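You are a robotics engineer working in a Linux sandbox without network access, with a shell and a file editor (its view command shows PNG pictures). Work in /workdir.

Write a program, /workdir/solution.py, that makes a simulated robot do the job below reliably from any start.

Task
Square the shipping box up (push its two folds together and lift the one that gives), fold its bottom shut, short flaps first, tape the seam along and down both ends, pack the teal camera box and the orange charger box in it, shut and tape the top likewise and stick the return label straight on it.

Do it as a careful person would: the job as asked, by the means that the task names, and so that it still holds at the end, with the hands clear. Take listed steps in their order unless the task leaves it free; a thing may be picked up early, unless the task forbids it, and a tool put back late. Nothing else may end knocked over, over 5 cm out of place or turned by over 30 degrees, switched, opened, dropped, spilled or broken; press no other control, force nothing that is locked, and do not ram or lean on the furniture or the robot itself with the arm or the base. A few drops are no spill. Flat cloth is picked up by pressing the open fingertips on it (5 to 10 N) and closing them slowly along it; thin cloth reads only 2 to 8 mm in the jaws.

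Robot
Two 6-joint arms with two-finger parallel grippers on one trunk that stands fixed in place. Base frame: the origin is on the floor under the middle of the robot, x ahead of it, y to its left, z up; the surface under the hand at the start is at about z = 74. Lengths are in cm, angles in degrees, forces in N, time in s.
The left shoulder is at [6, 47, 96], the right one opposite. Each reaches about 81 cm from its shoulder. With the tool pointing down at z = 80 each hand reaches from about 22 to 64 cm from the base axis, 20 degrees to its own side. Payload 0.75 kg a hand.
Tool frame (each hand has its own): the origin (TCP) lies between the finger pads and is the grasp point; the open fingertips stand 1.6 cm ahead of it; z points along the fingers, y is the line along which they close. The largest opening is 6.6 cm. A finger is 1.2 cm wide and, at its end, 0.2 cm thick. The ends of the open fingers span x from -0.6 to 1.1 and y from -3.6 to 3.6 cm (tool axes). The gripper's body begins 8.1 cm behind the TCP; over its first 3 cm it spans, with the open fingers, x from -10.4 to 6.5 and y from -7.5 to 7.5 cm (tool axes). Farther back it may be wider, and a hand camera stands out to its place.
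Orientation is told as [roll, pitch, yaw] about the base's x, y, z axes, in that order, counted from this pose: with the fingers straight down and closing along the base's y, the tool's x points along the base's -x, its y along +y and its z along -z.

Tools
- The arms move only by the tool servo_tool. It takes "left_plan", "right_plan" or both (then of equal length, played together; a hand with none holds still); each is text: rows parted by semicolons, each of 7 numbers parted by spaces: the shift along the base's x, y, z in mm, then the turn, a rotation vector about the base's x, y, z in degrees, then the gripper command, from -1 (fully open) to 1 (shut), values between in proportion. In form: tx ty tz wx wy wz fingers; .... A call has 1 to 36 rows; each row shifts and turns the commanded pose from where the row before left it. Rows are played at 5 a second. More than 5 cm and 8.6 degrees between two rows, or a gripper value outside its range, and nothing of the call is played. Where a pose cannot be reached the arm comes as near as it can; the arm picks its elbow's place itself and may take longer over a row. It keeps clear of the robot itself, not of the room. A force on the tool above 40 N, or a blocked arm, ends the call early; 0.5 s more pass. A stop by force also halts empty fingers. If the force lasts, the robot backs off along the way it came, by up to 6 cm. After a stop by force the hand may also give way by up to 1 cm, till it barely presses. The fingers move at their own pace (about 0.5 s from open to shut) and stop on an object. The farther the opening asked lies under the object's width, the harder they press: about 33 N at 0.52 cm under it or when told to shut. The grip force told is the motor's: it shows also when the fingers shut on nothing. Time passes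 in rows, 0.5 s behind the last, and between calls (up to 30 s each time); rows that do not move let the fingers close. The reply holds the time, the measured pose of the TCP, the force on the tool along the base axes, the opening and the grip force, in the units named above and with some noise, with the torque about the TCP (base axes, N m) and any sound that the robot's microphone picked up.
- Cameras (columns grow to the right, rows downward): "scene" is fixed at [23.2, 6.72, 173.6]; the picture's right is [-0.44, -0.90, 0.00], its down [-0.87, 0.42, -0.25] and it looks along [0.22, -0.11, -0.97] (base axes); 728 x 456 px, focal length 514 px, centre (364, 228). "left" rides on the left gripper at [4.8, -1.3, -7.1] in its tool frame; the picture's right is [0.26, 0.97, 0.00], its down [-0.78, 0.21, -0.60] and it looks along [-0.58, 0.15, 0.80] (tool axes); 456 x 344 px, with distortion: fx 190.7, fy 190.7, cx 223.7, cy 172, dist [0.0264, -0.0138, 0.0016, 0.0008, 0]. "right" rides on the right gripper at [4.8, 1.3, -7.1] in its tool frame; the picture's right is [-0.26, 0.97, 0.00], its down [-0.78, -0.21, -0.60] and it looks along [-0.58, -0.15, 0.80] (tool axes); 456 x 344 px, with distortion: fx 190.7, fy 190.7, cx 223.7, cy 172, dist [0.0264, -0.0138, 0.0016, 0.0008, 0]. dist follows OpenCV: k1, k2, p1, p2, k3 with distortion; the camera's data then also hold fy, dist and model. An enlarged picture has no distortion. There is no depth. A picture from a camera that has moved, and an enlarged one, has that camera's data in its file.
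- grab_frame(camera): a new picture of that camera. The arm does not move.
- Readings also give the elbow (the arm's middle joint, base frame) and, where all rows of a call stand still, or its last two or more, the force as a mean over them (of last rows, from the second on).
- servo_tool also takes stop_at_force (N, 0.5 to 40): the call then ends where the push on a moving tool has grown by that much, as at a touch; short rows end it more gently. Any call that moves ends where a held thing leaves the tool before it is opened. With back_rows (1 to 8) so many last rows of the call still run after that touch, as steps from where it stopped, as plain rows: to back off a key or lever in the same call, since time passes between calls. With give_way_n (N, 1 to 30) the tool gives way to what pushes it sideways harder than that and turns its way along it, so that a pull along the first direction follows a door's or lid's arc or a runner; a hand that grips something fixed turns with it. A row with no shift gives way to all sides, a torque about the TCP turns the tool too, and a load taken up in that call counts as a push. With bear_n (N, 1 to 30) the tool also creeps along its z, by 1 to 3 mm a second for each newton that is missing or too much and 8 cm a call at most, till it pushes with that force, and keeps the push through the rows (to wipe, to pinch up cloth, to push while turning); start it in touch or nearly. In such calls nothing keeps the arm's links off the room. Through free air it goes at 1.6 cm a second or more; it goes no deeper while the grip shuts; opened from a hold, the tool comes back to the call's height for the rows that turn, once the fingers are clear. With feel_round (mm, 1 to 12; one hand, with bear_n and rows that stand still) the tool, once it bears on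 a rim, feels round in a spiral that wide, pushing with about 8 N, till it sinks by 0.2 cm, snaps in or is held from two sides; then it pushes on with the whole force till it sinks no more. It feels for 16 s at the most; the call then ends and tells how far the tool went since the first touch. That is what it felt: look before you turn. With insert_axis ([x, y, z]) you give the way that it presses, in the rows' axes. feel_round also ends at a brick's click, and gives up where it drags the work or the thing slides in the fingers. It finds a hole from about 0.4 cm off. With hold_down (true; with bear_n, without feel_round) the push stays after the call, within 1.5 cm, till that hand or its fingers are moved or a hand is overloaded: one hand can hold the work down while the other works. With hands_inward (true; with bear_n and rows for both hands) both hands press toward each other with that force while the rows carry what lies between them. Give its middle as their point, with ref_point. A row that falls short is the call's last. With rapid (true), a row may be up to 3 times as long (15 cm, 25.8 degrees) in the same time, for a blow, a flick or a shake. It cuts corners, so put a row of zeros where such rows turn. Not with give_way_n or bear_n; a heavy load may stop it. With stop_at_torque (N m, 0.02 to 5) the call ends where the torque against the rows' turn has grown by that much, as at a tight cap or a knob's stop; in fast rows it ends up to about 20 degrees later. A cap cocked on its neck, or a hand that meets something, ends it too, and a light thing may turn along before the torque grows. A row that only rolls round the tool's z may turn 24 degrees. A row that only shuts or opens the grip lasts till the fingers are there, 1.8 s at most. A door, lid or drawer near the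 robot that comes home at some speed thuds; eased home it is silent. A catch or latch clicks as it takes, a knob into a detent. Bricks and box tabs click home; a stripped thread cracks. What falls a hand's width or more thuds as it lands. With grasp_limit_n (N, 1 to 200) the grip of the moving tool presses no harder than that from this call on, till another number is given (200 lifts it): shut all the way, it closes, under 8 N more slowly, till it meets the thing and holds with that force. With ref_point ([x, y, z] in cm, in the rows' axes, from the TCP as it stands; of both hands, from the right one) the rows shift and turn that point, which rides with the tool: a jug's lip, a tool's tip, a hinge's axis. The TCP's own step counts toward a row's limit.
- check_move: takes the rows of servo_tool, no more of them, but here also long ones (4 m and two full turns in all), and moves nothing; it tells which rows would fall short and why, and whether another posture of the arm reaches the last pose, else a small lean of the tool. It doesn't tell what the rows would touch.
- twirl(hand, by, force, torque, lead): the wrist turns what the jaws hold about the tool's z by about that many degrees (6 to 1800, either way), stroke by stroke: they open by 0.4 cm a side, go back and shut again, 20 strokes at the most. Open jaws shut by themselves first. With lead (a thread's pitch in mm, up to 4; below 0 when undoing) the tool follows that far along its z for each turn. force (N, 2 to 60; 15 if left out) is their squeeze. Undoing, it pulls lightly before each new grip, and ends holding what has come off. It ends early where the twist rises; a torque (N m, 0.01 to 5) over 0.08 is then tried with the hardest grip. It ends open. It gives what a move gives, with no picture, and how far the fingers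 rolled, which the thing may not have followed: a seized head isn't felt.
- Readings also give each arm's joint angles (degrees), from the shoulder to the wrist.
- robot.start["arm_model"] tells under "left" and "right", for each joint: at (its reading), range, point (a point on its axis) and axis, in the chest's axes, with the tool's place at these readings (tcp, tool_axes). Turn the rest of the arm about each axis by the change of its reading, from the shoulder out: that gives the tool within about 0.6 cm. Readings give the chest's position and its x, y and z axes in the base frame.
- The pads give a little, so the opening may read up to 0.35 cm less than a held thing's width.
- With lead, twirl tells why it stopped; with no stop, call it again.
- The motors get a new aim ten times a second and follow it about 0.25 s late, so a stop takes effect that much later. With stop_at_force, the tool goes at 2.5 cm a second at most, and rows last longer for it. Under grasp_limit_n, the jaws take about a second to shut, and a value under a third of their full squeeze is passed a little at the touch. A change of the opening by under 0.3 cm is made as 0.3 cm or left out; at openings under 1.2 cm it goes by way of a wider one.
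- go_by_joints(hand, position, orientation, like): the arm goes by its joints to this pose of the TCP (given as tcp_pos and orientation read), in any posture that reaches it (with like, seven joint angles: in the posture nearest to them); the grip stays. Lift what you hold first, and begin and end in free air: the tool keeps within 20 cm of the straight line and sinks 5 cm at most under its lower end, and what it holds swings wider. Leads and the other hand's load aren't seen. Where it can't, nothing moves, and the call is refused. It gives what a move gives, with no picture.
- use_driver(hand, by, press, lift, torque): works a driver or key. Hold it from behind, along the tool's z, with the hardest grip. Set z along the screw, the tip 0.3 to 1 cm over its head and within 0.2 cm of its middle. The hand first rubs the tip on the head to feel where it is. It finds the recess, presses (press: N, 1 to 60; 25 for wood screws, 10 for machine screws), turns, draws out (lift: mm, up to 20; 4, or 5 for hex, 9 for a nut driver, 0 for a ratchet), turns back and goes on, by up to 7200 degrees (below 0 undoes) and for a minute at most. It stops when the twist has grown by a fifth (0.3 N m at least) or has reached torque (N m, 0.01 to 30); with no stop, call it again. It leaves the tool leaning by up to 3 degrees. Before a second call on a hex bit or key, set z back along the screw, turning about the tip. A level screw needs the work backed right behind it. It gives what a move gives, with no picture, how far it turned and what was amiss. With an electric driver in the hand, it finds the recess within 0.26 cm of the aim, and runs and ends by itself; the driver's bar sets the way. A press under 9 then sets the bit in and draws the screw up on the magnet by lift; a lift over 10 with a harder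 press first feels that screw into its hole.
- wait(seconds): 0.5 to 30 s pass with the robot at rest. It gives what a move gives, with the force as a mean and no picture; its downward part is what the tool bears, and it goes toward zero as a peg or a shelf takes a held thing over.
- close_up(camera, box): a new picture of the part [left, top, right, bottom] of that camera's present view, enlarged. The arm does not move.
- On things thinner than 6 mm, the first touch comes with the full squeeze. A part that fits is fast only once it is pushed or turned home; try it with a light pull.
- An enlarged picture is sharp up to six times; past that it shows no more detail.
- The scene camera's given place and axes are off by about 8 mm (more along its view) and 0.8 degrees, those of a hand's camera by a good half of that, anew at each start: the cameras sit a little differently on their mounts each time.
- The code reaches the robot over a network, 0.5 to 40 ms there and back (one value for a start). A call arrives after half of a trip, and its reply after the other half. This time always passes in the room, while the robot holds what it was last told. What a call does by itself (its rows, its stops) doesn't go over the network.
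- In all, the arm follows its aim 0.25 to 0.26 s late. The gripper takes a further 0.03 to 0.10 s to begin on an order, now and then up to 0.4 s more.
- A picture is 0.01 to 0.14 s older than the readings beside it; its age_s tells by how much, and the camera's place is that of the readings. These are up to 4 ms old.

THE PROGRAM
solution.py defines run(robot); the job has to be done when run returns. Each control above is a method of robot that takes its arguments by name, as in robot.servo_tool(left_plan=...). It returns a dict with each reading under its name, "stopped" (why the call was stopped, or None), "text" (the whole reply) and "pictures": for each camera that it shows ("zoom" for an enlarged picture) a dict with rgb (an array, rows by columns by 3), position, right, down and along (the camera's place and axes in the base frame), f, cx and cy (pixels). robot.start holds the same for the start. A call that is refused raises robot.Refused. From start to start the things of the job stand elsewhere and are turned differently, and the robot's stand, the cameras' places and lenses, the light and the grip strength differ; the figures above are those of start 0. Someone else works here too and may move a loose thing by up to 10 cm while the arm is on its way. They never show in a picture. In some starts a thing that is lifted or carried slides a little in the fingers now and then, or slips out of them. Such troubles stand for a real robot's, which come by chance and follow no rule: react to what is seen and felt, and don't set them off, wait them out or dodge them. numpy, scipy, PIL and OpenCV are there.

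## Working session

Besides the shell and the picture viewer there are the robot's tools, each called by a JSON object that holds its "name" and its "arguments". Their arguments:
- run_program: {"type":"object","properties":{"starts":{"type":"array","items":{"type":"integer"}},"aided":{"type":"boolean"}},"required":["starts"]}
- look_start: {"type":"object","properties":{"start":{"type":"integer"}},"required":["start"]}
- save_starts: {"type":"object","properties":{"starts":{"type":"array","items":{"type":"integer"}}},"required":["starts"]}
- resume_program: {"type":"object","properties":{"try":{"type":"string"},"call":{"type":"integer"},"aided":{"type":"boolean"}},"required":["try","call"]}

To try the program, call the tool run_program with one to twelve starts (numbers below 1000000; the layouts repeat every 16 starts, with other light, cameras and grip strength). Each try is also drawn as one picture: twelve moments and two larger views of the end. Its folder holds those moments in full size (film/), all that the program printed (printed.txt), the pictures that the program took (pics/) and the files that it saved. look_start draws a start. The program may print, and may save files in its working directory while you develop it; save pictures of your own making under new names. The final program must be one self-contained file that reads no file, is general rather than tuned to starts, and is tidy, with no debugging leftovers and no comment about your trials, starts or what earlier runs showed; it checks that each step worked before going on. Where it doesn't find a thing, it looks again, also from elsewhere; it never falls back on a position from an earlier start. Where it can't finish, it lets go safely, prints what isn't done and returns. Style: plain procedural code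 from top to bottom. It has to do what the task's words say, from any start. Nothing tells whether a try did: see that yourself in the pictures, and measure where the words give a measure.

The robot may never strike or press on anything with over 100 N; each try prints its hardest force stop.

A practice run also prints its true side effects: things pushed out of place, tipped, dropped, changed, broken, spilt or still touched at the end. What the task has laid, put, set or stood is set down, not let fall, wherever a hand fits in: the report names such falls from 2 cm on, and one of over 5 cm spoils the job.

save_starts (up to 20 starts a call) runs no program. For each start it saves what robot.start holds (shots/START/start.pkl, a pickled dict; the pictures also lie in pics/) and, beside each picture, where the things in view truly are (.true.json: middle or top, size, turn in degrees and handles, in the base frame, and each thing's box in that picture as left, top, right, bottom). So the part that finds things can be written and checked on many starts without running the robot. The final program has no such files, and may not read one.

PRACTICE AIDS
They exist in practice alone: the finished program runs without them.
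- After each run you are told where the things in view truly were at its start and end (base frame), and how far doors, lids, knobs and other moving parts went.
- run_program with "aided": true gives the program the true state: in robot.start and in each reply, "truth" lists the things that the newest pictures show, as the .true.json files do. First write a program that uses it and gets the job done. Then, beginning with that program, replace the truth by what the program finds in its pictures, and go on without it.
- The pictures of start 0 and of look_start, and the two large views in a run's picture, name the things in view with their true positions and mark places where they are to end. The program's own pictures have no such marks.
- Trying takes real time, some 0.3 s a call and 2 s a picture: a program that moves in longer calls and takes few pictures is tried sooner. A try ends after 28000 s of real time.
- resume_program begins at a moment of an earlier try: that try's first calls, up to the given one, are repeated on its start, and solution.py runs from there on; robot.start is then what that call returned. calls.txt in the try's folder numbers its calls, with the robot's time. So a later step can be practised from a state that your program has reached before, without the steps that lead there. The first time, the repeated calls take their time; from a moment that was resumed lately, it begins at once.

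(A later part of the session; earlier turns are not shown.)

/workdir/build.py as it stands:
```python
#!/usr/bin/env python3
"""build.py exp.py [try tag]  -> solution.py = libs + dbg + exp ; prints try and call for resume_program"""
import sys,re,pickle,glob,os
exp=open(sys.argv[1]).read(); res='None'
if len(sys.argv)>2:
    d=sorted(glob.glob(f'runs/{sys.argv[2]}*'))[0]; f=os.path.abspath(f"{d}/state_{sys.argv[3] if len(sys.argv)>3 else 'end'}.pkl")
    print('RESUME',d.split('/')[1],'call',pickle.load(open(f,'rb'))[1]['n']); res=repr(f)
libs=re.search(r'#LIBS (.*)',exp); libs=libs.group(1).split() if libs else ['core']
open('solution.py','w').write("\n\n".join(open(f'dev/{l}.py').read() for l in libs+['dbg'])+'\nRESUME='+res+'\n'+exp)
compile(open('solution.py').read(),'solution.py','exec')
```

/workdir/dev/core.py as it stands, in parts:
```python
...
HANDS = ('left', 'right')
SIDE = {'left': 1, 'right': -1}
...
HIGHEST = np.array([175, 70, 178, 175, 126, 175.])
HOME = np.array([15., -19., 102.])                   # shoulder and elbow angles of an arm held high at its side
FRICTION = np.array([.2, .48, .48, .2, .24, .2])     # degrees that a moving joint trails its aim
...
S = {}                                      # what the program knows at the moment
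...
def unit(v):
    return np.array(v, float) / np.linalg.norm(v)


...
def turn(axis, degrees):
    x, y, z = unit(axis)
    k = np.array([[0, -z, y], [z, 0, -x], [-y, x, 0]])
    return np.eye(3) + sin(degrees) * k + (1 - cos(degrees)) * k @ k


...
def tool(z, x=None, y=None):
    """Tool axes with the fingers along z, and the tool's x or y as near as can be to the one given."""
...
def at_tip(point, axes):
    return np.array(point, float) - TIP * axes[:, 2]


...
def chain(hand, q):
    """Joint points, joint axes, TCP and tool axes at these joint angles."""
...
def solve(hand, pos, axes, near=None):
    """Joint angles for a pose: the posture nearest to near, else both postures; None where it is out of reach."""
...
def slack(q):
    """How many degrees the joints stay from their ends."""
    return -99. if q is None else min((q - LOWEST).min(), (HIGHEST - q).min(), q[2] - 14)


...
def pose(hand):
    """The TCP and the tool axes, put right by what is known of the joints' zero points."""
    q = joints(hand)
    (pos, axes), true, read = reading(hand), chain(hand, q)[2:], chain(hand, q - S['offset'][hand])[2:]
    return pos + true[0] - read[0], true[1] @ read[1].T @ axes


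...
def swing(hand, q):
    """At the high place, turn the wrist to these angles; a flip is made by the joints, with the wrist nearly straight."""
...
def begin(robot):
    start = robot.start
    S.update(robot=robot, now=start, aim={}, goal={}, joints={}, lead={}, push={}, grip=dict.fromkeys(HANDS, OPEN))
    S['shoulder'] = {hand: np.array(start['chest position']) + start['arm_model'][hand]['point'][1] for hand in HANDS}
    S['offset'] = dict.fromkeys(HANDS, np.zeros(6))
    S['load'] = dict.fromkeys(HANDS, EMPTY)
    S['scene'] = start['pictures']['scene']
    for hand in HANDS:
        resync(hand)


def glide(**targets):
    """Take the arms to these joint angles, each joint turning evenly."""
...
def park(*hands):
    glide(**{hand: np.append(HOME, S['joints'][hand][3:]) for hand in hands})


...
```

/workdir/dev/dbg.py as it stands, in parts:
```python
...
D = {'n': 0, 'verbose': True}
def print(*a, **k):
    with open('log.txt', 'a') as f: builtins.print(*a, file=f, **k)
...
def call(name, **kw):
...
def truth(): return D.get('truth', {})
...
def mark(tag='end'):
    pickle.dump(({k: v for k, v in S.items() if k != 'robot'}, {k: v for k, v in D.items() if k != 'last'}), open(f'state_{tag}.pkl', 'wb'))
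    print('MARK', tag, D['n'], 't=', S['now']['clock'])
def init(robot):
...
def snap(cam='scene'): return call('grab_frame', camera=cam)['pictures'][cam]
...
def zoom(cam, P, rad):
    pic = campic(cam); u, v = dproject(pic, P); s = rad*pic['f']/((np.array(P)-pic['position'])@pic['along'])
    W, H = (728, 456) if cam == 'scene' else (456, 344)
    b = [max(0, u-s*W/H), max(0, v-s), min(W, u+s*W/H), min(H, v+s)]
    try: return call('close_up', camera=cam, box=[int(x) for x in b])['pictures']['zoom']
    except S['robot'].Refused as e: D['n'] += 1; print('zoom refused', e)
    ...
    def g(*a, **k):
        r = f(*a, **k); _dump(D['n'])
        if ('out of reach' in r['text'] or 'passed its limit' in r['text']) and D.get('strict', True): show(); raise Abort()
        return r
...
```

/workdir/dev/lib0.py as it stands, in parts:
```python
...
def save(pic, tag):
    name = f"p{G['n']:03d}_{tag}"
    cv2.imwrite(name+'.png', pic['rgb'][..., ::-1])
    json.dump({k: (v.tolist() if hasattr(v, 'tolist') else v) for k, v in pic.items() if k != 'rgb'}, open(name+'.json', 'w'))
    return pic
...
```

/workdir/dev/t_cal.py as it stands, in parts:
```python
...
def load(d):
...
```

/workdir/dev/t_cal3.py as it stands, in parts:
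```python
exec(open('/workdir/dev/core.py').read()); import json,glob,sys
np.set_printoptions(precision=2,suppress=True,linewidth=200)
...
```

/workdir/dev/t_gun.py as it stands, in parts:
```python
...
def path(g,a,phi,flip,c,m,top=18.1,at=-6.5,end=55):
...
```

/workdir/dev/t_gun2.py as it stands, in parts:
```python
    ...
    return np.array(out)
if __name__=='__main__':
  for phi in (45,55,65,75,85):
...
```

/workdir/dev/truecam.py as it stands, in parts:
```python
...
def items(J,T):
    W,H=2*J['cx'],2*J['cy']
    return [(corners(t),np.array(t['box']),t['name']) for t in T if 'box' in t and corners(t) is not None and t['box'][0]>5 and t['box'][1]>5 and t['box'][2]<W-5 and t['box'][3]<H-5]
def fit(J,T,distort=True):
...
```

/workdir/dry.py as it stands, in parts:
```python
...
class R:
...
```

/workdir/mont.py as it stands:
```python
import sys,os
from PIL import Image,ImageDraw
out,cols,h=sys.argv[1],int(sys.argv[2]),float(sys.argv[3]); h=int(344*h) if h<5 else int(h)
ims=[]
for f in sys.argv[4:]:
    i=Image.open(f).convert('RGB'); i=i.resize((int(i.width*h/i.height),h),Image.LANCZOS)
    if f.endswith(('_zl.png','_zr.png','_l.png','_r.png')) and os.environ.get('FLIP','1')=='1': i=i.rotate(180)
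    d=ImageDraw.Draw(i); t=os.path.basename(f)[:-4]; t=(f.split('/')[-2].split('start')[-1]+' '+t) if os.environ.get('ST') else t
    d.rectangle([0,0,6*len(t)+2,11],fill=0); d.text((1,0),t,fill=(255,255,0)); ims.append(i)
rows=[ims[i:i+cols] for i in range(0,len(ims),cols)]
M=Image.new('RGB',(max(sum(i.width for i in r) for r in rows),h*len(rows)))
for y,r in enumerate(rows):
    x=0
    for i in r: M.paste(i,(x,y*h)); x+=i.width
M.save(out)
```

```bash
cd /workdir && python3 - <<'E'
import json,glob,numpy as np
np.set_printoptions(precision=1,suppress=True)
for k in sorted((int(d.split('/')[1]) for d in glob.glob('shots/*')),key=lambda k:(k%16,k)):
    J=json.load(open(f'shots/{k}/pics/000_scene.json')); print(k,np.array(J['position']),np.round(J['along'],2).tolist(),round(J['f']),end=' | ' if k<16 else '\n')
E
```

```text
0 [ 23.2   6.7 173.6] [0.22, -0.11, -0.97] 514 | 16 [ 20.1   4.6 173.3] [0.26, -0.08, -0.96] 551
1 [ 27.8  -4.5 169.4] [0.29, -0.03, -0.96] 527 | 17 [ 34.4  -3.  170.8] [0.22, -0.03, -0.97] 490
2 [ 30.1  14.9 169.7] [0.15, -0.27, -0.95] 545 | 18 [ 30.3 -40.6 168.4] [0.15, 0.38, -0.91] 475
3 [ 22.1   6.6 177.9] [0.26, 0.03, -0.96] 425 | 19 [ 10.9  26.5 209. ] [0.3, -0.15, -0.94] 626
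4 [ 24.6   1.1 174.1] [0.2, -0.03, -0.98] 532 | 20 [ 30.5  -1.8 175.3] [0.13, 0.04, -0.99] 473
5 [ 28.3  -0.8 175.6] [0.15, 0.01, -0.99] 540 | 21 [ -0.7  21.5 201.5] [0.4, -0.15, -0.9] 626
6 [ 20.1  19.1 171.4] [0.24, -0.16, -0.96] 462 | 22 [ 20.2  -7.7 175.3] [0.26, 0.12, -0.96] 564
7 [ 22.7 -20.3 172.7] [0.3, 0.18, -0.94] 564 | 23 [ 25.3 -17.2 173.8] [0.29, 0.15, -0.94] 610
8 [  7.5 -28.7 168. ] [0.39, 0.2, -0.9] 534 | 24 [ 11.6 -11.7 170.1] [0.32, -0.03, -0.95] 572
9 [  5.1  -2.8 170.9] [0.33, -0.03, -0.94] 622 | 25 [-11.9 -19.  201.4] [0.4, 0.12, -0.91] 626
10 [ 18.8  13.7 173.5] [0.22, -0.05, -0.97] 517 | 26 [ 21.4  24.1 171.9] [0.18, -0.18, -0.97] 446
11 [ 27.4  -5.8 175.8] [0.17, 0.01, -0.98] 557 | 27 [ 11.6 -40.1 203. ] [0.29, 0.28, -0.91] 626
12 [-13.9  53.4 177.2] [0.49, -0.47, -0.74] 626 | 28 [ 12.1   6.1 168.3] [0.37, -0.05, -0.93] 548
44 [ 12.2  37.4 156. ] [0.37, -0.46, -0.8] 582
60 [ 17.7 -64.3 145.7] [0.32, 0.68, -0.66] 487
13 [ 30.6 -11.6 173. ] [0.22, 0.05, -0.97] 626 | 29 [ 33.2 -25.4 171.6] [0.2, 0.25, -0.95] 520
14 [  7.8 -62.  140.2] [0.46, 0.65, -0.6] 512 | 30 [ 33.7 -24.6 172.7] [0.18, 0.28, -0.94] 473
46 [ 28.8   9.7 173.5] [0.21, -0.1, -0.97] 439
62 [ 27.    0.3 174.1] [0.22, 0.0, -0.97] 456
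15 [ 24.8 -13.4 172.9] [0.17, 0.1, -0.98] 484 | 31 [ 25.    3.9 172.5] [0.18, -0.06, -0.98] 483
```

```bash
cd /workdir && python3 - <<'E'
import json,glob
for k in range(16):
    T={}
    for f in glob.glob(f'shots/{k}/pics/*.true.json')+glob.glob(f'shots/{k+16}/pics/*.true.json'): T.update({t['name']:t for t in json.load(open(f))['things']})
    t=T.get('shipping box leaflet'); g=T.get('red tape gun'); print(k,t and (t['centre'],t['yaw'],t['tilt'],t['size']), g and (g['centre'],g['yaw']))
E
cat > dev/e47.py <<'E'
#LIBS core
def exp(robot):
    D['calibrated']=True; init(robot); D['strict']=False
    park(*HANDS); snap()
    t=truth().get('shipping box leaflet'); L=np.array(t['centre']) if t else np.array([72,-10,87.]); zoom('scene',L-3*Z,24)
    rng=np.random.default_rng(START)
    for h in HANDS:
        s=SIDE[h]; n=0
        while n<14:
            tip=np.array([rng.uniform(28,48),s*rng.uniform(-5,58),rng.uniform(88,112)])
            d=unit(L-tip); R=turn(d,rng.uniform(-180,180))@tool(d,y=Z)@turn(Y,12)
            p=at_tip(tip,R); both=solve(h,p,R)
            if both is None or np.linalg.norm(L-tip)<33: continue
            q=both[rng.integers(2)]; W=chain(h,q)[0][3]
            if slack(q)<12 or abs(q[4])<12 or q[2]>150 or W[0]<15 or min((p+R@k)[2] for k in([-10.4,0,-10],[6.5,0,-8],[0,7.5,-8],[0,-7.5,-8],[0,0,-24]))<87: continue
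            n+=1
            park(h); swing(h,q); glide(**{h:q}); call('wait',seconds=.5)
            zoom(h,L,21); p,R=pose(h); zoom('scene',p-2*R[:,2],9)
        park(h)
    snap('left'); snap('right'); mark('end')
E
python3 build.py dev/e47.py && python3 dry.py 3 | grep -v resync | head
```

```text
0 ([73.5, -15.5, 87.3], -90.0, 0, [42.0, 19.3, 26.5]) None
1 None ([53.0, -53.4, 76.9], 11.0)
2 None None
3 None None
4 None None
5 None ([48.9, -42.8, 76.9], -9.0)
6 ([71.1, -15.5, 87.3], -99.0, 0, [42.0, 19.3, 26.5]) ([43.8, -51.4, 76.9], -3.0)
7 None ([49.4, -52.8, 76.9], 5.0)
8 ([73.5, -25.5, 87.3], -90.0, 0, [42.0, 19.3, 26.5]) ([44.5, -60.5, 76.9], 10.0)
9 ([65.9, -16.7, 87.3], -90.0, 0, [42.0, 19.3, 26.5]) ([44.9, -47.2, 76.9], 1.0)
10 ([70.0, -5.6, 87.3], -94.0, 0, [42.0, 19.3, 26.5]) ([43.5, -44.0, 76.9], 10.0)
11 None None
12 None None
13 None None
14 None None
15 ([74.2, -9.4, 87.3], -87.0, 0, [42.0, 19.3, 26.5]) ([45.0, -48.9, 76.9], 29.0)
MARK end 239 t= 374.0999999999926

dry t= 374
```

{"name": "run_program", "arguments": {"starts": [3,9], "aided": true}}

```text
start 3: the program ran to its end; ended at 384 s after 226 calls; force stops 0; side effects: none; picture: runs/107_start3/film.png
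truly, at the start (base frame, cm): shipping box middle [41.5, 0.0, 74.2], turned -70.0 degrees; teal camera box middle [47.2, 26.9, 76.1], turned -158.0 degrees; shipping box inside top [37.3, -1.5, 82.3], turned -70.0 degrees; orange charger box middle [33.0, 24.6, 75.7], turned 14.0 degrees; return label middle [61.4, 30.5, 81.5], turned -112.0 degrees; shipping box left bottom flap middle [32.3, -0.1, 74.8], turned to 0.0 degrees (shut 90.0, open 0.0); shipping box front bottom flap middle [32.9, -3.1, 74.2], turned to 0.0 degrees (shut 90.0, open 0.0); shipping box left wall middle [40.5, 2.8, 74.8], turned to 2.0 degrees (shut 90.0, open 0.0); shipping box back bottom flap middle [38.3, -18.2, 75.1], turned to 0.0 degrees (shut 90.0, open 0.0); shipping box back wall middle [46.9, -15.1, 75.1], turned to 178.0 degrees (shut 90.0, open 0.0); shipping box left top flap middle [48.7, 5.8, 74.8], turned to 0.0 degrees (shut 90.0, open 0.0); shipping box front top flap middle [50.1, 3.0, 74.2], turned to 0.0 degrees (shut 90.0, open 0.0); shipping box back top flap middle [55.5, -12.0, 75.1], turned to 0.0 degrees (shut 90.0, open 0.0); label feeder middle [63.8, 29.5, 77.7], turned -112.0 degrees
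truly, at the end (base frame, cm): teal camera box middle [47.2, 26.9, 76.1], turned -158.0 degrees; shipping box inside top [37.3, -1.5, 82.3], turned -70.0 degrees; orange charger box middle [33.0, 24.6, 75.7], turned 14.0 degrees; return label middle [61.4, 30.5, 81.5], turned -112.0 degrees; shipping box back bottom flap middle [38.3, -18.2, 75.1], turned to 0.0 degrees (shut 90.0, open 0.0)
truly, parts that move: shipping box left bottom flap turns from 90 (shut) to 0 (open) degrees: 0 at the start, 0 to 0 on the way, 0 at the end; shipping box front bottom flap turns from 90 (shut) to 0 (open) degrees: 0 at the start, 0 to 0 on the way, 0 at the end; shipping box left wall turns from 90 (shut) to 0 (open) degrees: 2 at the start, 2 to 2 on the way, 2 at the end; shipping box back bottom flap turns from 90 (shut) to 0 (open) degrees: 0 at the start, 0 to 0 on the way, 0 at the end; shipping box back wall turns from 90 (shut) to 0 (open) degrees: 178 at the start, 178 to 178 on the way, 178 at the end; shipping box left top flap turns from 90 (shut) to 0 (open) degrees: 0 at the start, 0 to 0 on the way, 0 at the end; shipping box front top flap turns from 90 (shut) to 0 (open) degrees: 0 at the start, 0 to 0 on the way, 0 at the end; shipping box back top flap turns from 90 (shut) to 0 (open) degrees: 0 at the start, 0 to 0 on the way, 0 at the end

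start 9: the program ran to its end; ended at 399 s after 214 calls; force stops 0; side effects: none; picture: runs/107_start9/film.png
truly, at the start (base frame, cm): shipping box middle [36.7, -11.5, 74.2], turned -85.0 degrees; teal camera box middle [40.5, 18.5, 76.1], turned -85.0 degrees; shipping box inside top [32.2, -11.9, 82.3], turned -85.0 degrees; orange charger box middle [29.1, 12.0, 75.7], turned 62.0 degrees; return label middle [50.8, 15.2, 81.5], turned -116.0 degrees; label feeder middle [53.1, 14.0, 77.7], turned -116.0 degrees; shipping box left bottom flap middle [27.7, -9.3, 74.8], turned to 0.0 degrees (shut 90.0, open 0.0); shipping box left wall middle [36.4, -8.5, 74.8], turned to 2.0 degrees (shut 90.0, open 0.0); shipping box front bottom flap middle [27.6, -12.3, 74.2], turned to 0.0 degrees (shut 90.0, open 0.0); shipping box back bottom flap middle [29.0, -28.2, 75.1], turned to 0.0 degrees (shut 90.0, open 0.0); shipping box back wall middle [38.1, -27.4, 75.1], turned to 178.0 degrees (shut 90.0, open 0.0); shipping box left top flap middle [45.1, -7.7, 74.8], turned to 0.0 degrees (shut 90.0, open 0.0); shipping box front top flap middle [45.8, -10.7, 74.2], turned to 0.0 degrees (shut 90.0, open 0.0); shipping box back top flap middle [47.2, -26.6, 75.1], turned to 0.0 degrees (shut 90.0, open 0.0); shipping box leaflet middle [65.9, -16.6, 87.3], turned -90.0 degrees
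truly, at the end (base frame, cm): teal camera box middle [40.5, 18.5, 76.1], turned -85.0 degrees; shipping box inside top [32.2, -11.9, 82.3], turned -85.0 degrees; orange charger box middle [29.1, 12.0, 75.7], turned 62.0 degrees; return label middle [50.8, 15.2, 81.5], turned -116.0 degrees
truly, parts that move: shipping box left bottom flap turns from 90 (shut) to 0 (open) degrees: 0 at the start, 0 to 0 on the way, 0 at the end; shipping box left wall turns from 90 (shut) to 0 (open) degrees: 2 at the start, 2 to 2 on the way, 2 at the end; shipping box front bottom flap turns from 90 (shut) to 0 (open) degrees: 0 at the start, 0 to 0 on the way, 0 at the end; shipping box back bottom flap turns from 90 (shut) to 0 (open) degrees: 0 at the start, 0 to 0 on the way, 0 at the end; shipping box back wall turns from 90 (shut) to 0 (open) degrees: 178 at the start, 178 to 178 on the way, 178 at the end; shipping box left top flap turns from 90 (shut) to 0 (open) degrees: 0 at the start, 0 to 0 on the way, 0 at the end; shipping box front top flap turns from 90 (shut) to 0 (open) degrees: 0 at the start, 0 to 0 on the way, 0 at the end; shipping box back top flap turns from 90 (shut) to 0 (open) degrees: 0 at the start, 0 to 0 on the way, 0 at the end
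```

```bash
cd /workdir; ./l 106 | grep -v resync; ./l 107 | grep -v resync; d=$(ls -d runs/106*); python3 mont.py pics/m.png 6 .5 $(ls $d/p*_z*.png | head -24)
```

```text
== 106*
== 107_start3
[196] >> the right forearm leant on something, up to 25 N
[196] >> stopped in row 15 (right hand): the arm was blocked; the commanded pose is now the measured one
MARK end 226 t= 383.9
== 107_start9
zoom refused -15 is not a number from 0 to 728
zoom refused -2 is not a number from 0 to 728
MARK end 214 t= 398.9cut: '/workdir/runs/106*/log.txt': No such file or directory
tail: cannot open '/workdir/runs/106*/printed.txt' for reading: No such file or directory
ls: cannot access 'runs/106*': No such file or directory
ls: cannot access '/p*_z*.png': No such file or directory
Traceback (most recent call last):
  File "/workdir/mont.py", line 11, in <module>
    M=Image.new('RGB',(max(sum(i.width for i in r) for r in rows),h*len(rows)))
                       ~~~^^^^^^^^^^^^^^^^^^^^^^^^^^^^^^^^^^^^^^^
ValueError: max() iterable argument is empty
```

View /workdir/pics/m.png

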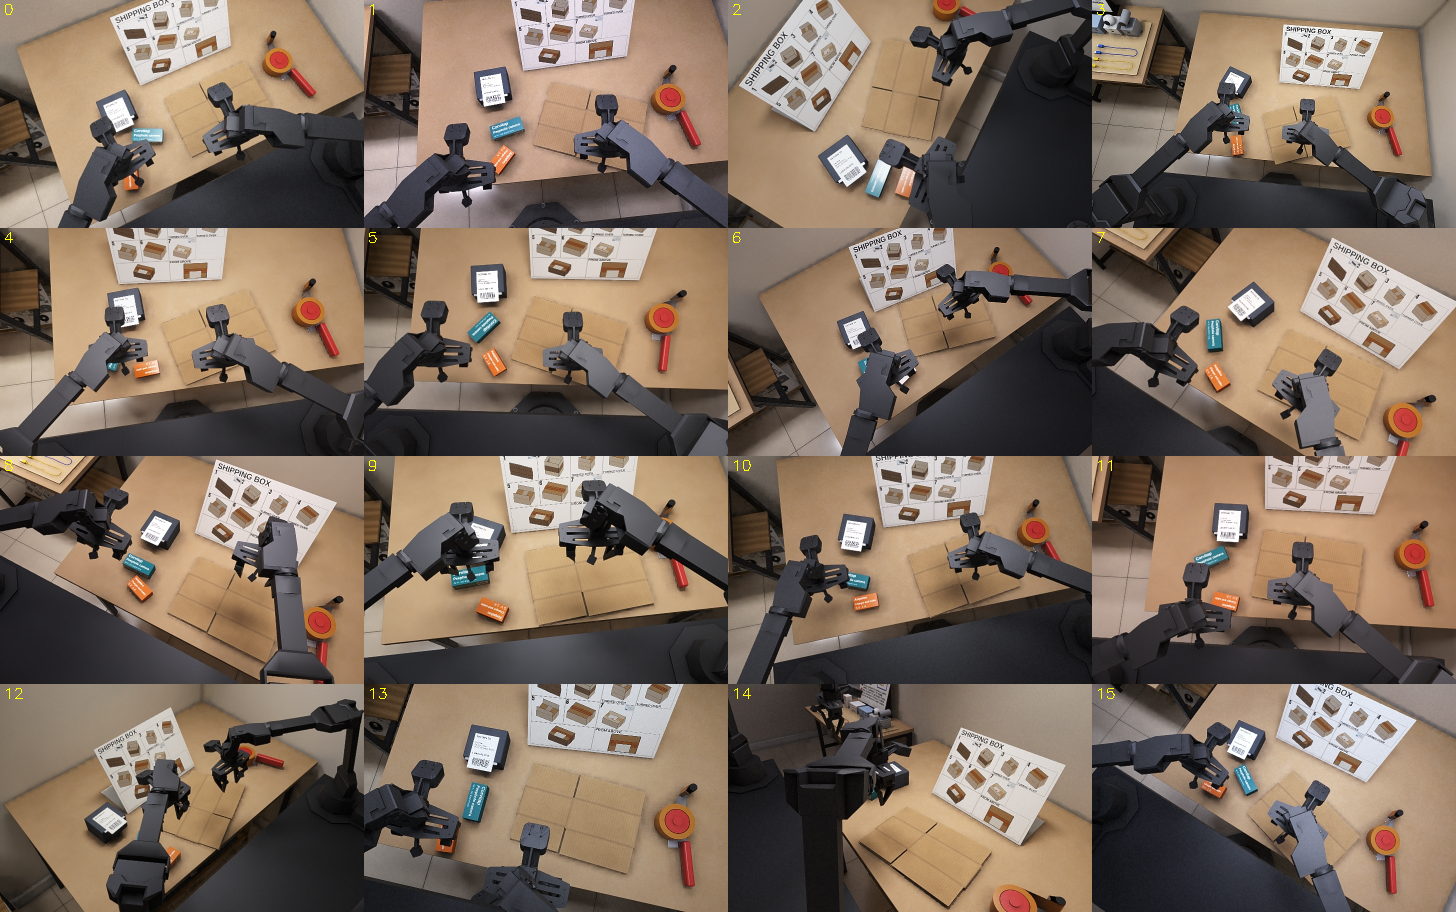

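```bash
cd /workdir; d=runs/107_start3; python3 mont.py pics/m.png 6 .5 $(ls $d/p*_z*.png | head -24); python3 - <<'E'
import json
for l in open('/workdir/runs/107_start3/data.jsonl'):
    d=json.loads(l)
    if d['n'] in(195,196,197): print(d['n'],d['r']['right_tcp_pos'],d['r']['right_joint angles'],d['r']['right_elbow'],d['r']['right_orientation'])
E
```

```text
195 [27.67, -22.45, 122.18] [14.7, -18.8, 0.0, 101.6, 66.1, 88.7, -128.0] [2.09, -47.99, 126.3] [-59.1, -39.1, 169.4]
196 [45.42, -51.83, 98.26] [-34.2, 18.6, 0.0, 106.4, 65.4, 88.8, -128.1] [18.59, -55.61, 122.48] [-2.0, -69.4, 71.7]
197 [45.48, -51.84, 98.33] [-34.2, 18.6, 0.0, 106.4, 65.5, 88.8, -128.1] [18.59, -55.61, 122.48] [-2.3, -69.5, 71.9]
```

View /workdir/pics/m.png

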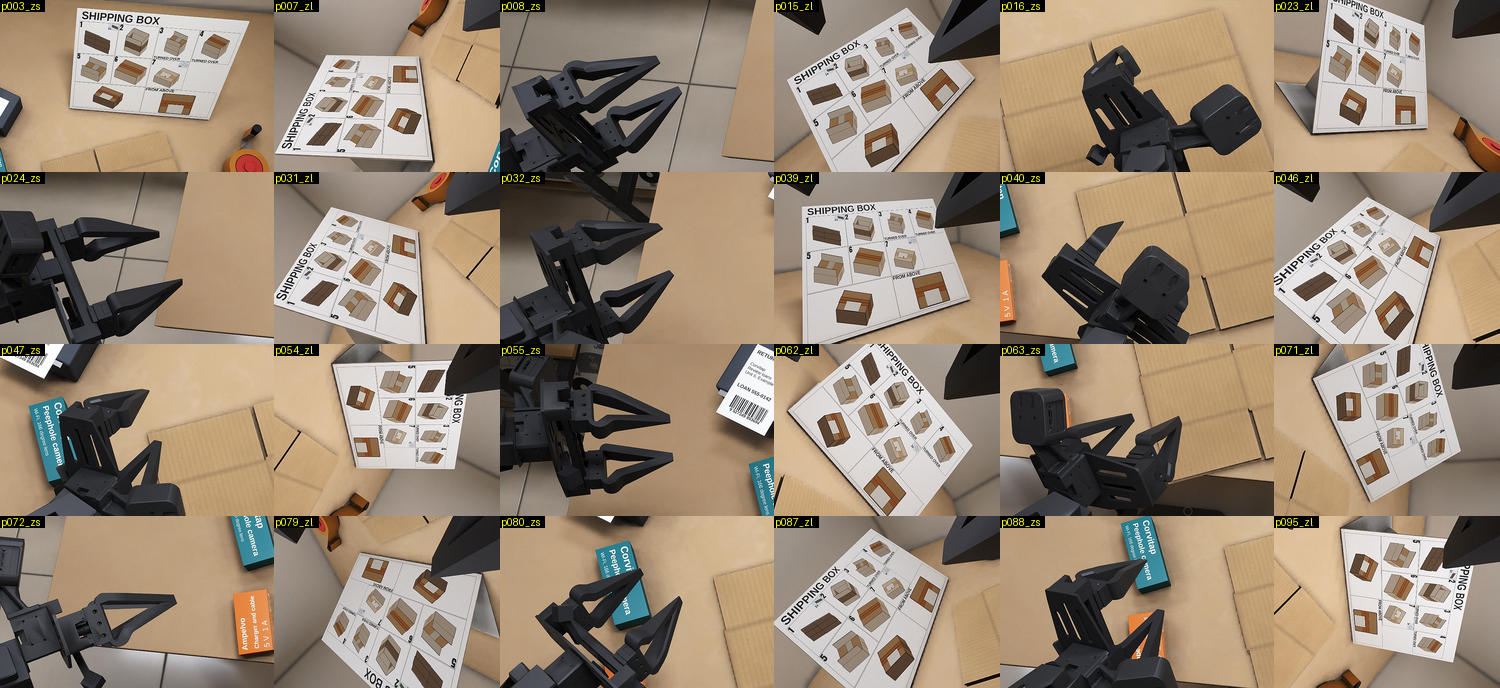

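```bash
cd /workdir; cat > dev/t_ba.py <<'E'
import sys,glob,json,pickle,time
exec(open('/workdir/dev/core.py').read())
np.set_printoptions(precision=2,suppress=True,linewidth=200)
def rot(v): return Rotation.from_rotvec(v,degrees=True).as_matrix()
def loadpic(f):
    J=json.load(open(f)); J['rgb']=cv2.imread(f[:-5]+'.png')[...,::-1].copy(); J['cam']={'l':'left','r':'right','s':'scene'}[f[-6]]
    J['eye']=np.array(J['position']); J['axes']=np.array([J['right'],J['down'],J['along']]).T
    J['q']={h:np.delete(np.array(J['now'][h+'_joint angles'],float),2) for h in HANDS}; J['name']=f.split('/')[-1][:-5]; return J
def setup(st):
    start=pickle.load(open(f'/workdir/shots/{st}/start.pkl','rb'))
    S['shoulder']={hand: np.array(start['chest position']) + start['arm_model'][hand]['point'][1] for hand in HANDS}
def place(p,offset,mount):
    eye,axes=p['eye']+p['axes']@mount[:3],p['axes']@rot(mount[3:])
    if p['cam']=='scene': return eye,axes
    q=p['q'][p['cam']]; (a,A),(b,B)=chain(p['cam'],q+offset)[2:],chain(p['cam'],q)[2:]
    return a+A@B.T@(eye-b),A@B.T@axes
def project(p,eye,axes,P):
    d=(P-eye)@axes; return d[...,:2]/d[...,2:]*p['f']+[p['cx']-.5,p['cy']-.5]
def rays(p,axes,uv): return np.column_stack([(uv-[p['cx']-.5,p['cy']-.5])/p['f'],np.ones(len(uv))])@axes.T
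def flatten(p,centre,normal,scale=10,size=(700,560)):
    a=unit(np.cross(Z,normal)); b=np.cross(a,normal)
    uv=np.float32([[0,0],[size[0],0],size,[0,size[1]]])
    K=np.array([[p['f'],0,p['cx']-.5],[0,p['f'],p['cy']-.5],[0,0,1]])
    H=K@p['axes'].T@np.column_stack([a/scale,b/scale,centre-(a*size[0]+b*size[1])/2/scale-p['eye']])
    g=cv2.cvtColor(p['rgb'],cv2.COLOR_RGB2GRAY)
    return cv2.warpPerspective(g,H,size,flags=cv2.INTER_CUBIC|cv2.WARP_INVERSE_MAP),H,g
def detail(g):
    g=g.astype(np.float32); g=cv2.GaussianBlur(g,(0,0),1); d=g-cv2.GaussianBlur(g,(0,0),6)
    return np.clip(128+50*d/np.sqrt(cv2.GaussianBlur(d*d,(0,0),10)+20),0,255).astype(np.uint8)
def match(pics,verbose=True):
    sift=cv2.SIFT_create(1500); flat=[flatten(p,np.array([72,-12,87.]),unit([-.81,0,.59])) for p in pics]
    F=[sift.detectAndCompute(f[0],None) for f in flat]; bf=cv2.BFMatcher()
    def pair(i,j):
        M=[m for m,n in bf.knnMatch(F[i][1],F[j][1],2) if m.distance<.8*n.distance]
        if len(M)<12: return None,np.zeros((0,2))
        a,b=np.float32([F[i][0][m.queryIdx].pt for m in M]),np.float32([F[j][0][m.trainIdx].pt for m in M])
        H,ok=cv2.findHomography(a,b,cv2.RANSAC,2.5); return H,a[ok[:,0]>0]
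    cand=sorted((i for i,p in enumerate(pics) if p['cam']!='scene'),key=lambda i:-len(F[i][0]))[:4]
    allp={i:[pair(i,j) for j in range(len(pics))] for i in cand}
    ref=max(cand,key=lambda i:sum(np.sqrt(len(x[1])) for j,x in enumerate(allp[i]) if j!=i))
    R=detail(flat[ref][0]); out={}
    for j,(H,a) in enumerate(allp[ref]):
        if j==ref or len(a)<20:
            if j!=ref and verbose: print('few',pics[j]['name'],len(a))
            continue
        Hj=flat[j][1]@H; mask=cv2.fillConvexPoly(np.zeros_like(R),cv2.convexHull(a.astype(np.int32)),1)
        c=cv2.goodFeaturesToTrack(R,300,.05,10,mask=mask,blockSize=7)
        for it in range(2):
            W=detail(cv2.warpPerspective(flat[j][2],Hj,R.shape[::-1],flags=cv2.INTER_CUBIC|cv2.WARP_INVERSE_MAP))
            d,st,_=cv2.calcOpticalFlowPyrLK(R,W,c,None,winSize=(21,21),maxLevel=1)
            G,ok=cv2.findHomography(c,d,cv2.RANSAC,.8); Hj=Hj@G
        k=c[ok[:,0]>0]; e=np.std(cv2.perspectiveTransform(k,G)-d[ok[:,0]>0])
        k=k[np.linspace(0,len(k)-1,30).astype(int)]
        out[j]=(cv2.perspectiveTransform(k,flat[ref][1])[:,0].astype(float),cv2.perspectiveTransform(k,Hj)[:,0].astype(float))
        if verbose>1: print(pics[j]['name'],len(a),len(c),ok.sum(),round(e,2))
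    return ref,out
NOISE=np.array([.08,.08,.08,.15,.15,.2])
def bundle(pics,ref,M,use=None,noise=NOISE,px=.15):
    M={j:m for j,m in M.items() if use is None or j in use}
    idx=[ref]+[j for j in M if pics[j]['cam']!='scene']; cams=['left','right','scene']
    prior=np.r_[[1.5,1,1,4,4,4]*2,[.3]*3,[.4]*3,[.3]*3,[.4]*3,.6,.6,1.,[.6]*3,20,1,1,np.tile(noise,len(idx))]
    def cam(j,x):
        k=cams.index(pics[j]['cam']); n=x[33+6*idx.index(j):][:6] if k<2 else 0
        return place(pics[j],x[6*k:6*k+6]+n,x[12+6*k:18+6*k])
    def res(y):
        x=y*prior; nrm=np.array([-.81+.59*x[32],x[31],.59+.81*x[32]]); c=np.array([72+x[30],-12,87]); eye,axes=cam(ref,x); r=[y]
        for j,(a,b) in M.items():
            d=rays(pics[ref],axes,a); P=eye+d*((c-eye)@nrm/(d@nrm))[:,None]
            r.append((project(pics[j],*cam(j,x),P)-b).ravel()/px)
        return np.concatenate(r)
    s=optimize.least_squares(res,np.zeros(len(prior)),method='lm',xtol=1e-4,ftol=1e-4); x=s.x*prior
    cov=np.linalg.inv(s.jac.T@s.jac)*np.outer(prior,prior)
    return x,np.std(s.fun[len(prior):])*px,idx,cov
if __name__=='__main__':
    d=sys.argv[1]; setup(int(d.split('start')[1])); fs=sorted(glob.glob(d+'/p*_z*.json'))
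    pics=[loadpic(f) for f in fs[:1]+[f for f in fs if f[-6]!='s']]
    t=time.time(); ref,M=match(pics,1); print('match',time.time()-t,ref,len(M)); pickle.dump((pics,ref,M),open(d+'/m.pkl','wb'))
    t=time.time(); x,e,idx,cov=bundle(pics,ref,M); print('ba',time.time()-t,'px',e); sd=np.sqrt(np.diag(cov))
    for k,n in enumerate(('offL','offR','mL','mR','scene')): print(n,x[6*k:6*k+6],sd[6*k:6*k+6])
    print(x[30:33]); N=x[33:].reshape(-1,6); print('noise std',N.std(0))
    for j,n in sorted(zip(idx,N.tolist())): print(pics[j]['name'],pics[j]['q'][pics[j]['cam']].round(),np.array(n))
    np.save(d+'/x.npy',x[:33])
E
python3 dev/t_ba.py runs/107_start3
```

```text
match 4.23184871673584 13 28
ba 14.874600172042847 px 0.03710537758337671
offL [ 0.77  0.09 -0.12 -1.59 -0.31  0.83] [0.08 0.07 0.07 0.05 0.05 0.4 ]
offR [ 1.66 -0.06  0.06 -5.92  0.51  1.13] [0.08 0.08 0.08 0.06 0.05 0.4 ]
mL [-0.28 -0.21 -0.1  -0.14 -0.35 -0.23] [0.04 0.04 0.08 0.05 0.24 0.32]
mR [ 0.05  0.12  0.3  -0.08  0.07  0.07] [0.04 0.04 0.08 0.05 0.24 0.32]
scene [ 0.44  0.45 -0.23  0.41  0.31  0.47] [0.12 0.13 0.13 0.08 0.06 0.06]
[ 3.39 -0.   -0.11]
noise std [0.04 0.05 0.06 0.15 0.13 0.11]
p007_zl [-54. -10. 139.  72.  90. 148.] [-0.03  0.01  0.    0.17  0.14  0.17]
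p015_zl [ 68.  39.  44. -46.  75.  17.] [ 0.01  0.03 -0.03 -0.23 -0.13 -0.08]
p023_zl [-32. -27. 136.  64.  79. -94.] [0.02 0.05 0.07 0.13 0.06 0.07]
p031_zl [ -14.  -25.  132. -108.  -55.   16.] [ 0.   -0.03 -0.01  0.02 -0.01  0.13]
p039_zl [ 68.   9.  93. -53.  50.  58.] [ 0.    0.02 -0.01 -0.11 -0.04 -0.12]
p046_zl [ 48.   2. 114. -79.  17.  29.] [-0.    0.03 -0.02 -0.04  0.08 -0.13]
p054_zl [-12.   9. 114.  81.  78. -18.] [ 0.   -0.1  -0.02  0.07  0.1   0.17]
p062_zl [ 69. -10. 110. -47.  38. 110.] [ 0.03  0.03 -0.   -0.1  -0.06 -0.1 ]
p071_zl [  3. -36. 148. -99. -50. 154.] [ 0.05 -0.02  0.09  0.09 -0.08 -0.03]
p079_zl [  41.   -7.  140.    6.  -35. -157.] [-0.04  0.01 -0.    0.01 -0.11 -0.15]
p087_zl [ 55. -22. 120. -41.  36.  -6.] [-0.01  0.02 -0.02 -0.15  0.06 -0.06]
p095_zl [ -5.   1. 116.  81.  69.   0.] [ 0.03 -0.08 -0.03  0.07  0.03  0.14]
p103_zl [ -30.   -5.  110. -119.  -84.   74.] [-0.02  0.03 -0.1   0.07 -0.18  0.18]
p111_zl [  59.   13.  145. -145.   68.   50.] [-0.05  0.01  0.08 -0.01  0.13 -0.18]
p118_zr [  10.  -46.  141.   31.   24. -130.] [ 0.03 -0.07  0.01 -0.02 -0.   -0.11]
p127_zr [ 76.  37.  80. 100. -88. 159.] [ 0.06  0.01 -0.02  0.29  0.13  0.11]
p136_zr [  25.  -25.  146.    1.  -16. -138.] [-0.02 -0.02  0.12 -0.01  0.02  0.01]
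p144_zr [ 13. -15. 149. 137.  39.   2.] [-0.03 -0.06  0.03 -0.04 -0.07  0.03]
p150_zr [ -4. -21. 128.  68.  52.  -1.] [ 0.1   0.07 -0.   -0.07 -0.19 -0.1 ]
p159_zr [  70.   -5.  114.  116.  -64. -151.] [-0.05  0.1  -0.01  0.23  0.14  0.09]
p168_zr [ -31.   -8.  104. -125.  -76.   47.] [ 0.07 -0.1  -0.1  -0.26  0.22  0.01]
p177_zr [ 72.  28.  93. -88.  71. -91.] [-0.01  0.05 -0.05  0.2  -0.07  0.1 ]
p183_zr [ 75.  32.  75. -72.  87. -22.] [-0.    0.03 -0.01  0.25 -0.05  0.13]
p192_zr [-17. -18. 140.  77.  56. -80.] [-0.01  0.04  0.01 -0.07 -0.17 -0.18]
p198_zr [ -34.   19.  106.   66.   89. -128.] [-0.09 -0.06 -0.08 -0.32 -0.23 -0.01]
p205_zr [ 14. -10. 131. 103.  29.   0.] [ 0.03  0.04 -0.02  0.02 -0.08 -0.  ]
p214_zr [ 23.  -5. 150.  -8. -34. -19.] [-0.06  0.01  0.15  0.01  0.03  0.  ]
p222_zr [ -41.   -6.  117. -120.  -86.   86.] [ 0.01 -0.05 -0.04 -0.21  0.32 -0.09]
```

```bash
cd /workdir; python3 dev/t_ba.py runs/107_start9 | head -9; cat > dev/t_ba2.py <<'E'
import sys; sys.path.insert(0,'/workdir/dev')
from t_ba import *
import truecam
def levers(h,q):
    P,A,t,m=chain(h,q); L=np.cross(A,t-8*m[:,2]-2*m[:,0]-P)[:,2]; return L
rows=[]
for st in (3,9):
    d=f'runs/107_start{st}'; setup(st); pics,ref,M=pickle.load(open(d+'/m.pkl','rb'))
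    import t_ba
    def run(K,noise):
        for p in pics:
            if p['cam']!='scene': p['flex']=K*levers(p['cam'],p['q'][p['cam']])
        def place2(p,offset,mount): return place(p,offset+p.get('flex',0),mount)
        t_ba.place=place2
        return bundle(pics,ref,M,noise=noise,px=.1)
    K=np.zeros(6)
    for it in range(3):
        x,e,idx,cov=run(K,NOISE/(1+it)); N=x[33:].reshape(-1,6); L=np.array([levers(pics[j]['cam'],pics[j]['q'][pics[j]['cam']]) for j in idx])
        hs=np.array([[pics[j]['cam']==h for h in HANDS] for j in idx],float)
        print(st,it,'K',K.round(4).tolist(),'noise',N.std(0),'off',x[:12])
        K=K+np.array([0]+[np.linalg.lstsq(np.column_stack([L[:,k],hs]),N[:,k],rcond=None)[0][0] for k in range(1,6)])*1.3
    print(x[12:30])
    J=json.load(open(glob.glob(d+'/p*_s.json')[0])); print('truecam',truecam.fit(J,J['truth'])[0]); C=pics[0]['axes']; print('mine',C@x[24:27],C@x[27:30])
E
python3 dev/t_ba2.py
```

```text
match 4.74284815788269 5 28
ba 15.528074741363525 px 0.030615894069213022
offL [ 0.09 -0.45  0.3  -1.21  2.53 -0.08] [0.06 0.05 0.05 0.05 0.05 0.4 ]
offR [-0.7  -0.3   0.37  3.64  0.08  3.13] [0.06 0.05 0.06 0.05 0.05 0.4 ]
mL [-0.15  0.24 -0.43  0.23 -0.64 -0.41] [0.04 0.03 0.07 0.04 0.24 0.32]
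mR [-0.08  0.13 -0.12 -0.19 -0.23 -0.15] [0.04 0.03 0.06 0.04 0.24 0.32]
scene [-0.39  0.5  -0.87  1.35 -0.13 -0.18] [0.11 0.14 0.11 0.08 0.06 0.05]
[-9.32 -0.01 -0.11]
noise std [0.06 0.05 0.04 0.15 0.13 0.09]
3 0 K [0.0, 0.0, 0.0, 0.0, 0.0, 0.0] noise [0.05 0.07 0.08 0.18 0.14 0.12] off [ 0.83  0.14 -0.14 -1.62 -0.31  0.89  1.61 -0.04  0.09 -5.94  0.5   1.15]
3 1 K [0.0, -0.0025, -0.003, -0.0107, -0.0007, -0.003] noise [0.04 0.04 0.05 0.13 0.12 0.11] off [ 0.73  0.   -0.17 -1.57 -0.31  0.83  1.72 -0.09 -0.04 -5.91  0.53  1.18]
3 2 K [0.0, -0.0023, -0.0024, -0.0126, -0.0026, -0.0076] noise [0.03 0.03 0.04 0.11 0.11 0.11] off [ 0.65 -0.04 -0.08 -1.56 -0.32  0.76  1.82 -0.03 -0.08 -5.89  0.54  1.22]
[-0.28 -0.15 -0.22 -0.15 -0.31 -0.3   0.06  0.09  0.37 -0.07  0.04  0.06  0.36  0.43 -0.21  0.35  0.24  0.37]
truecam None
mine [-0.43 -0.4   0.09] [-0.1  -0.36 -0.42]
9 0 K [0.0, 0.0, 0.0, 0.0, 0.0, 0.0] noise [0.08 0.06 0.06 0.17 0.13 0.1 ] off [ 0.05 -0.46  0.3  -1.21  2.53 -0.1  -0.68 -0.27  0.34  3.65  0.09  3.12]
9 1 K [0.0, 0.0043, 0.0028, 0.0103, 0.0016, 0.0048] noise [0.05 0.03 0.04 0.12 0.12 0.09] off [ 0.12 -0.32  0.36 -1.23  2.53 -0.04 -0.72 -0.2   0.46  3.62  0.08  3.16]
9 2 K [0.0, 0.0041, 0.0028, 0.0128, 0.0002, -0.0014] noise [0.04 0.02 0.03 0.1  0.12 0.09] off [ 0.16 -0.32  0.34 -1.24  2.53  0.03 -0.74 -0.24  0.47  3.6   0.09  3.21]
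[-0.16  0.22 -0.37  0.24 -0.69 -0.31 -0.09  0.12 -0.12 -0.17 -0.17 -0.23 -0.37  0.57 -0.81  1.43 -0.12 -0.15]
truecam None
mine [-0.77  0.45  0.57] [-0.08 -1.43  0.18]
```

```bash
cd /workdir; cat > dev/t_ba3.py <<'E'
import sys; sys.path.insert(0,'/workdir/dev')
from t_ba import *
ims=[]
for st in (3,9):
    d=f'runs/107_start{st}'; setup(st); x=np.load(d+'/x.npy'); fs=sorted(glob.glob(d+'/p*_z*.json'))[1:]; n=0
    for a,b in zip(fs,fs[1:]):
        if a[-6]=='s' or b[-6]!='s': continue
        h={'l':'left','r':'right'}[a[-6]]; k=HANDS.index(h); p=loadpic(b); S['now']=p['now']; S['offset']={h:x[6*k:6*k+6]}
        pos,R=pose(h); eye,axes=place(p,0,x[24:30]); v=R.T@unit(eye-pos)
        if abs(v[0])<.6 or min(p['rgb'].shape[:2])<300: continue
        P=pos+np.array([[xx,s*3.3,1.6] for s in(1,-1) for xx in(-.3,.3)])@R.T; uv=project(p,eye,axes,P); c=uv.mean(0).astype(int)
        im=cv2.copyMakeBorder(p['rgb'][...,::-1],100,100,100,100,0)[c[1]+10:c[1]+190,c[0]+10:c[0]+190].copy()
        if im.shape[:2]!=(180,180): continue
        for q in uv-c+90: cv2.circle(im,tuple(q.round().astype(int)),1,(0,255,0),-1)
        cv2.putText(im,f'{st}{h[0]} {pos[0]:.0f},{pos[1]:.0f},{pos[2]:.0f}',(2,12),0,.4,(0,255,255),1); ims.append(im)
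while len(ims)%8: ims.append(0*ims[0])
cv2.imwrite('pics/m.png',np.vstack([np.hstack(ims[i:i+8]) for i in range(0,len(ims),8)]))
E
python3 dev/t_ba3.py
```

```text
(no output)
```

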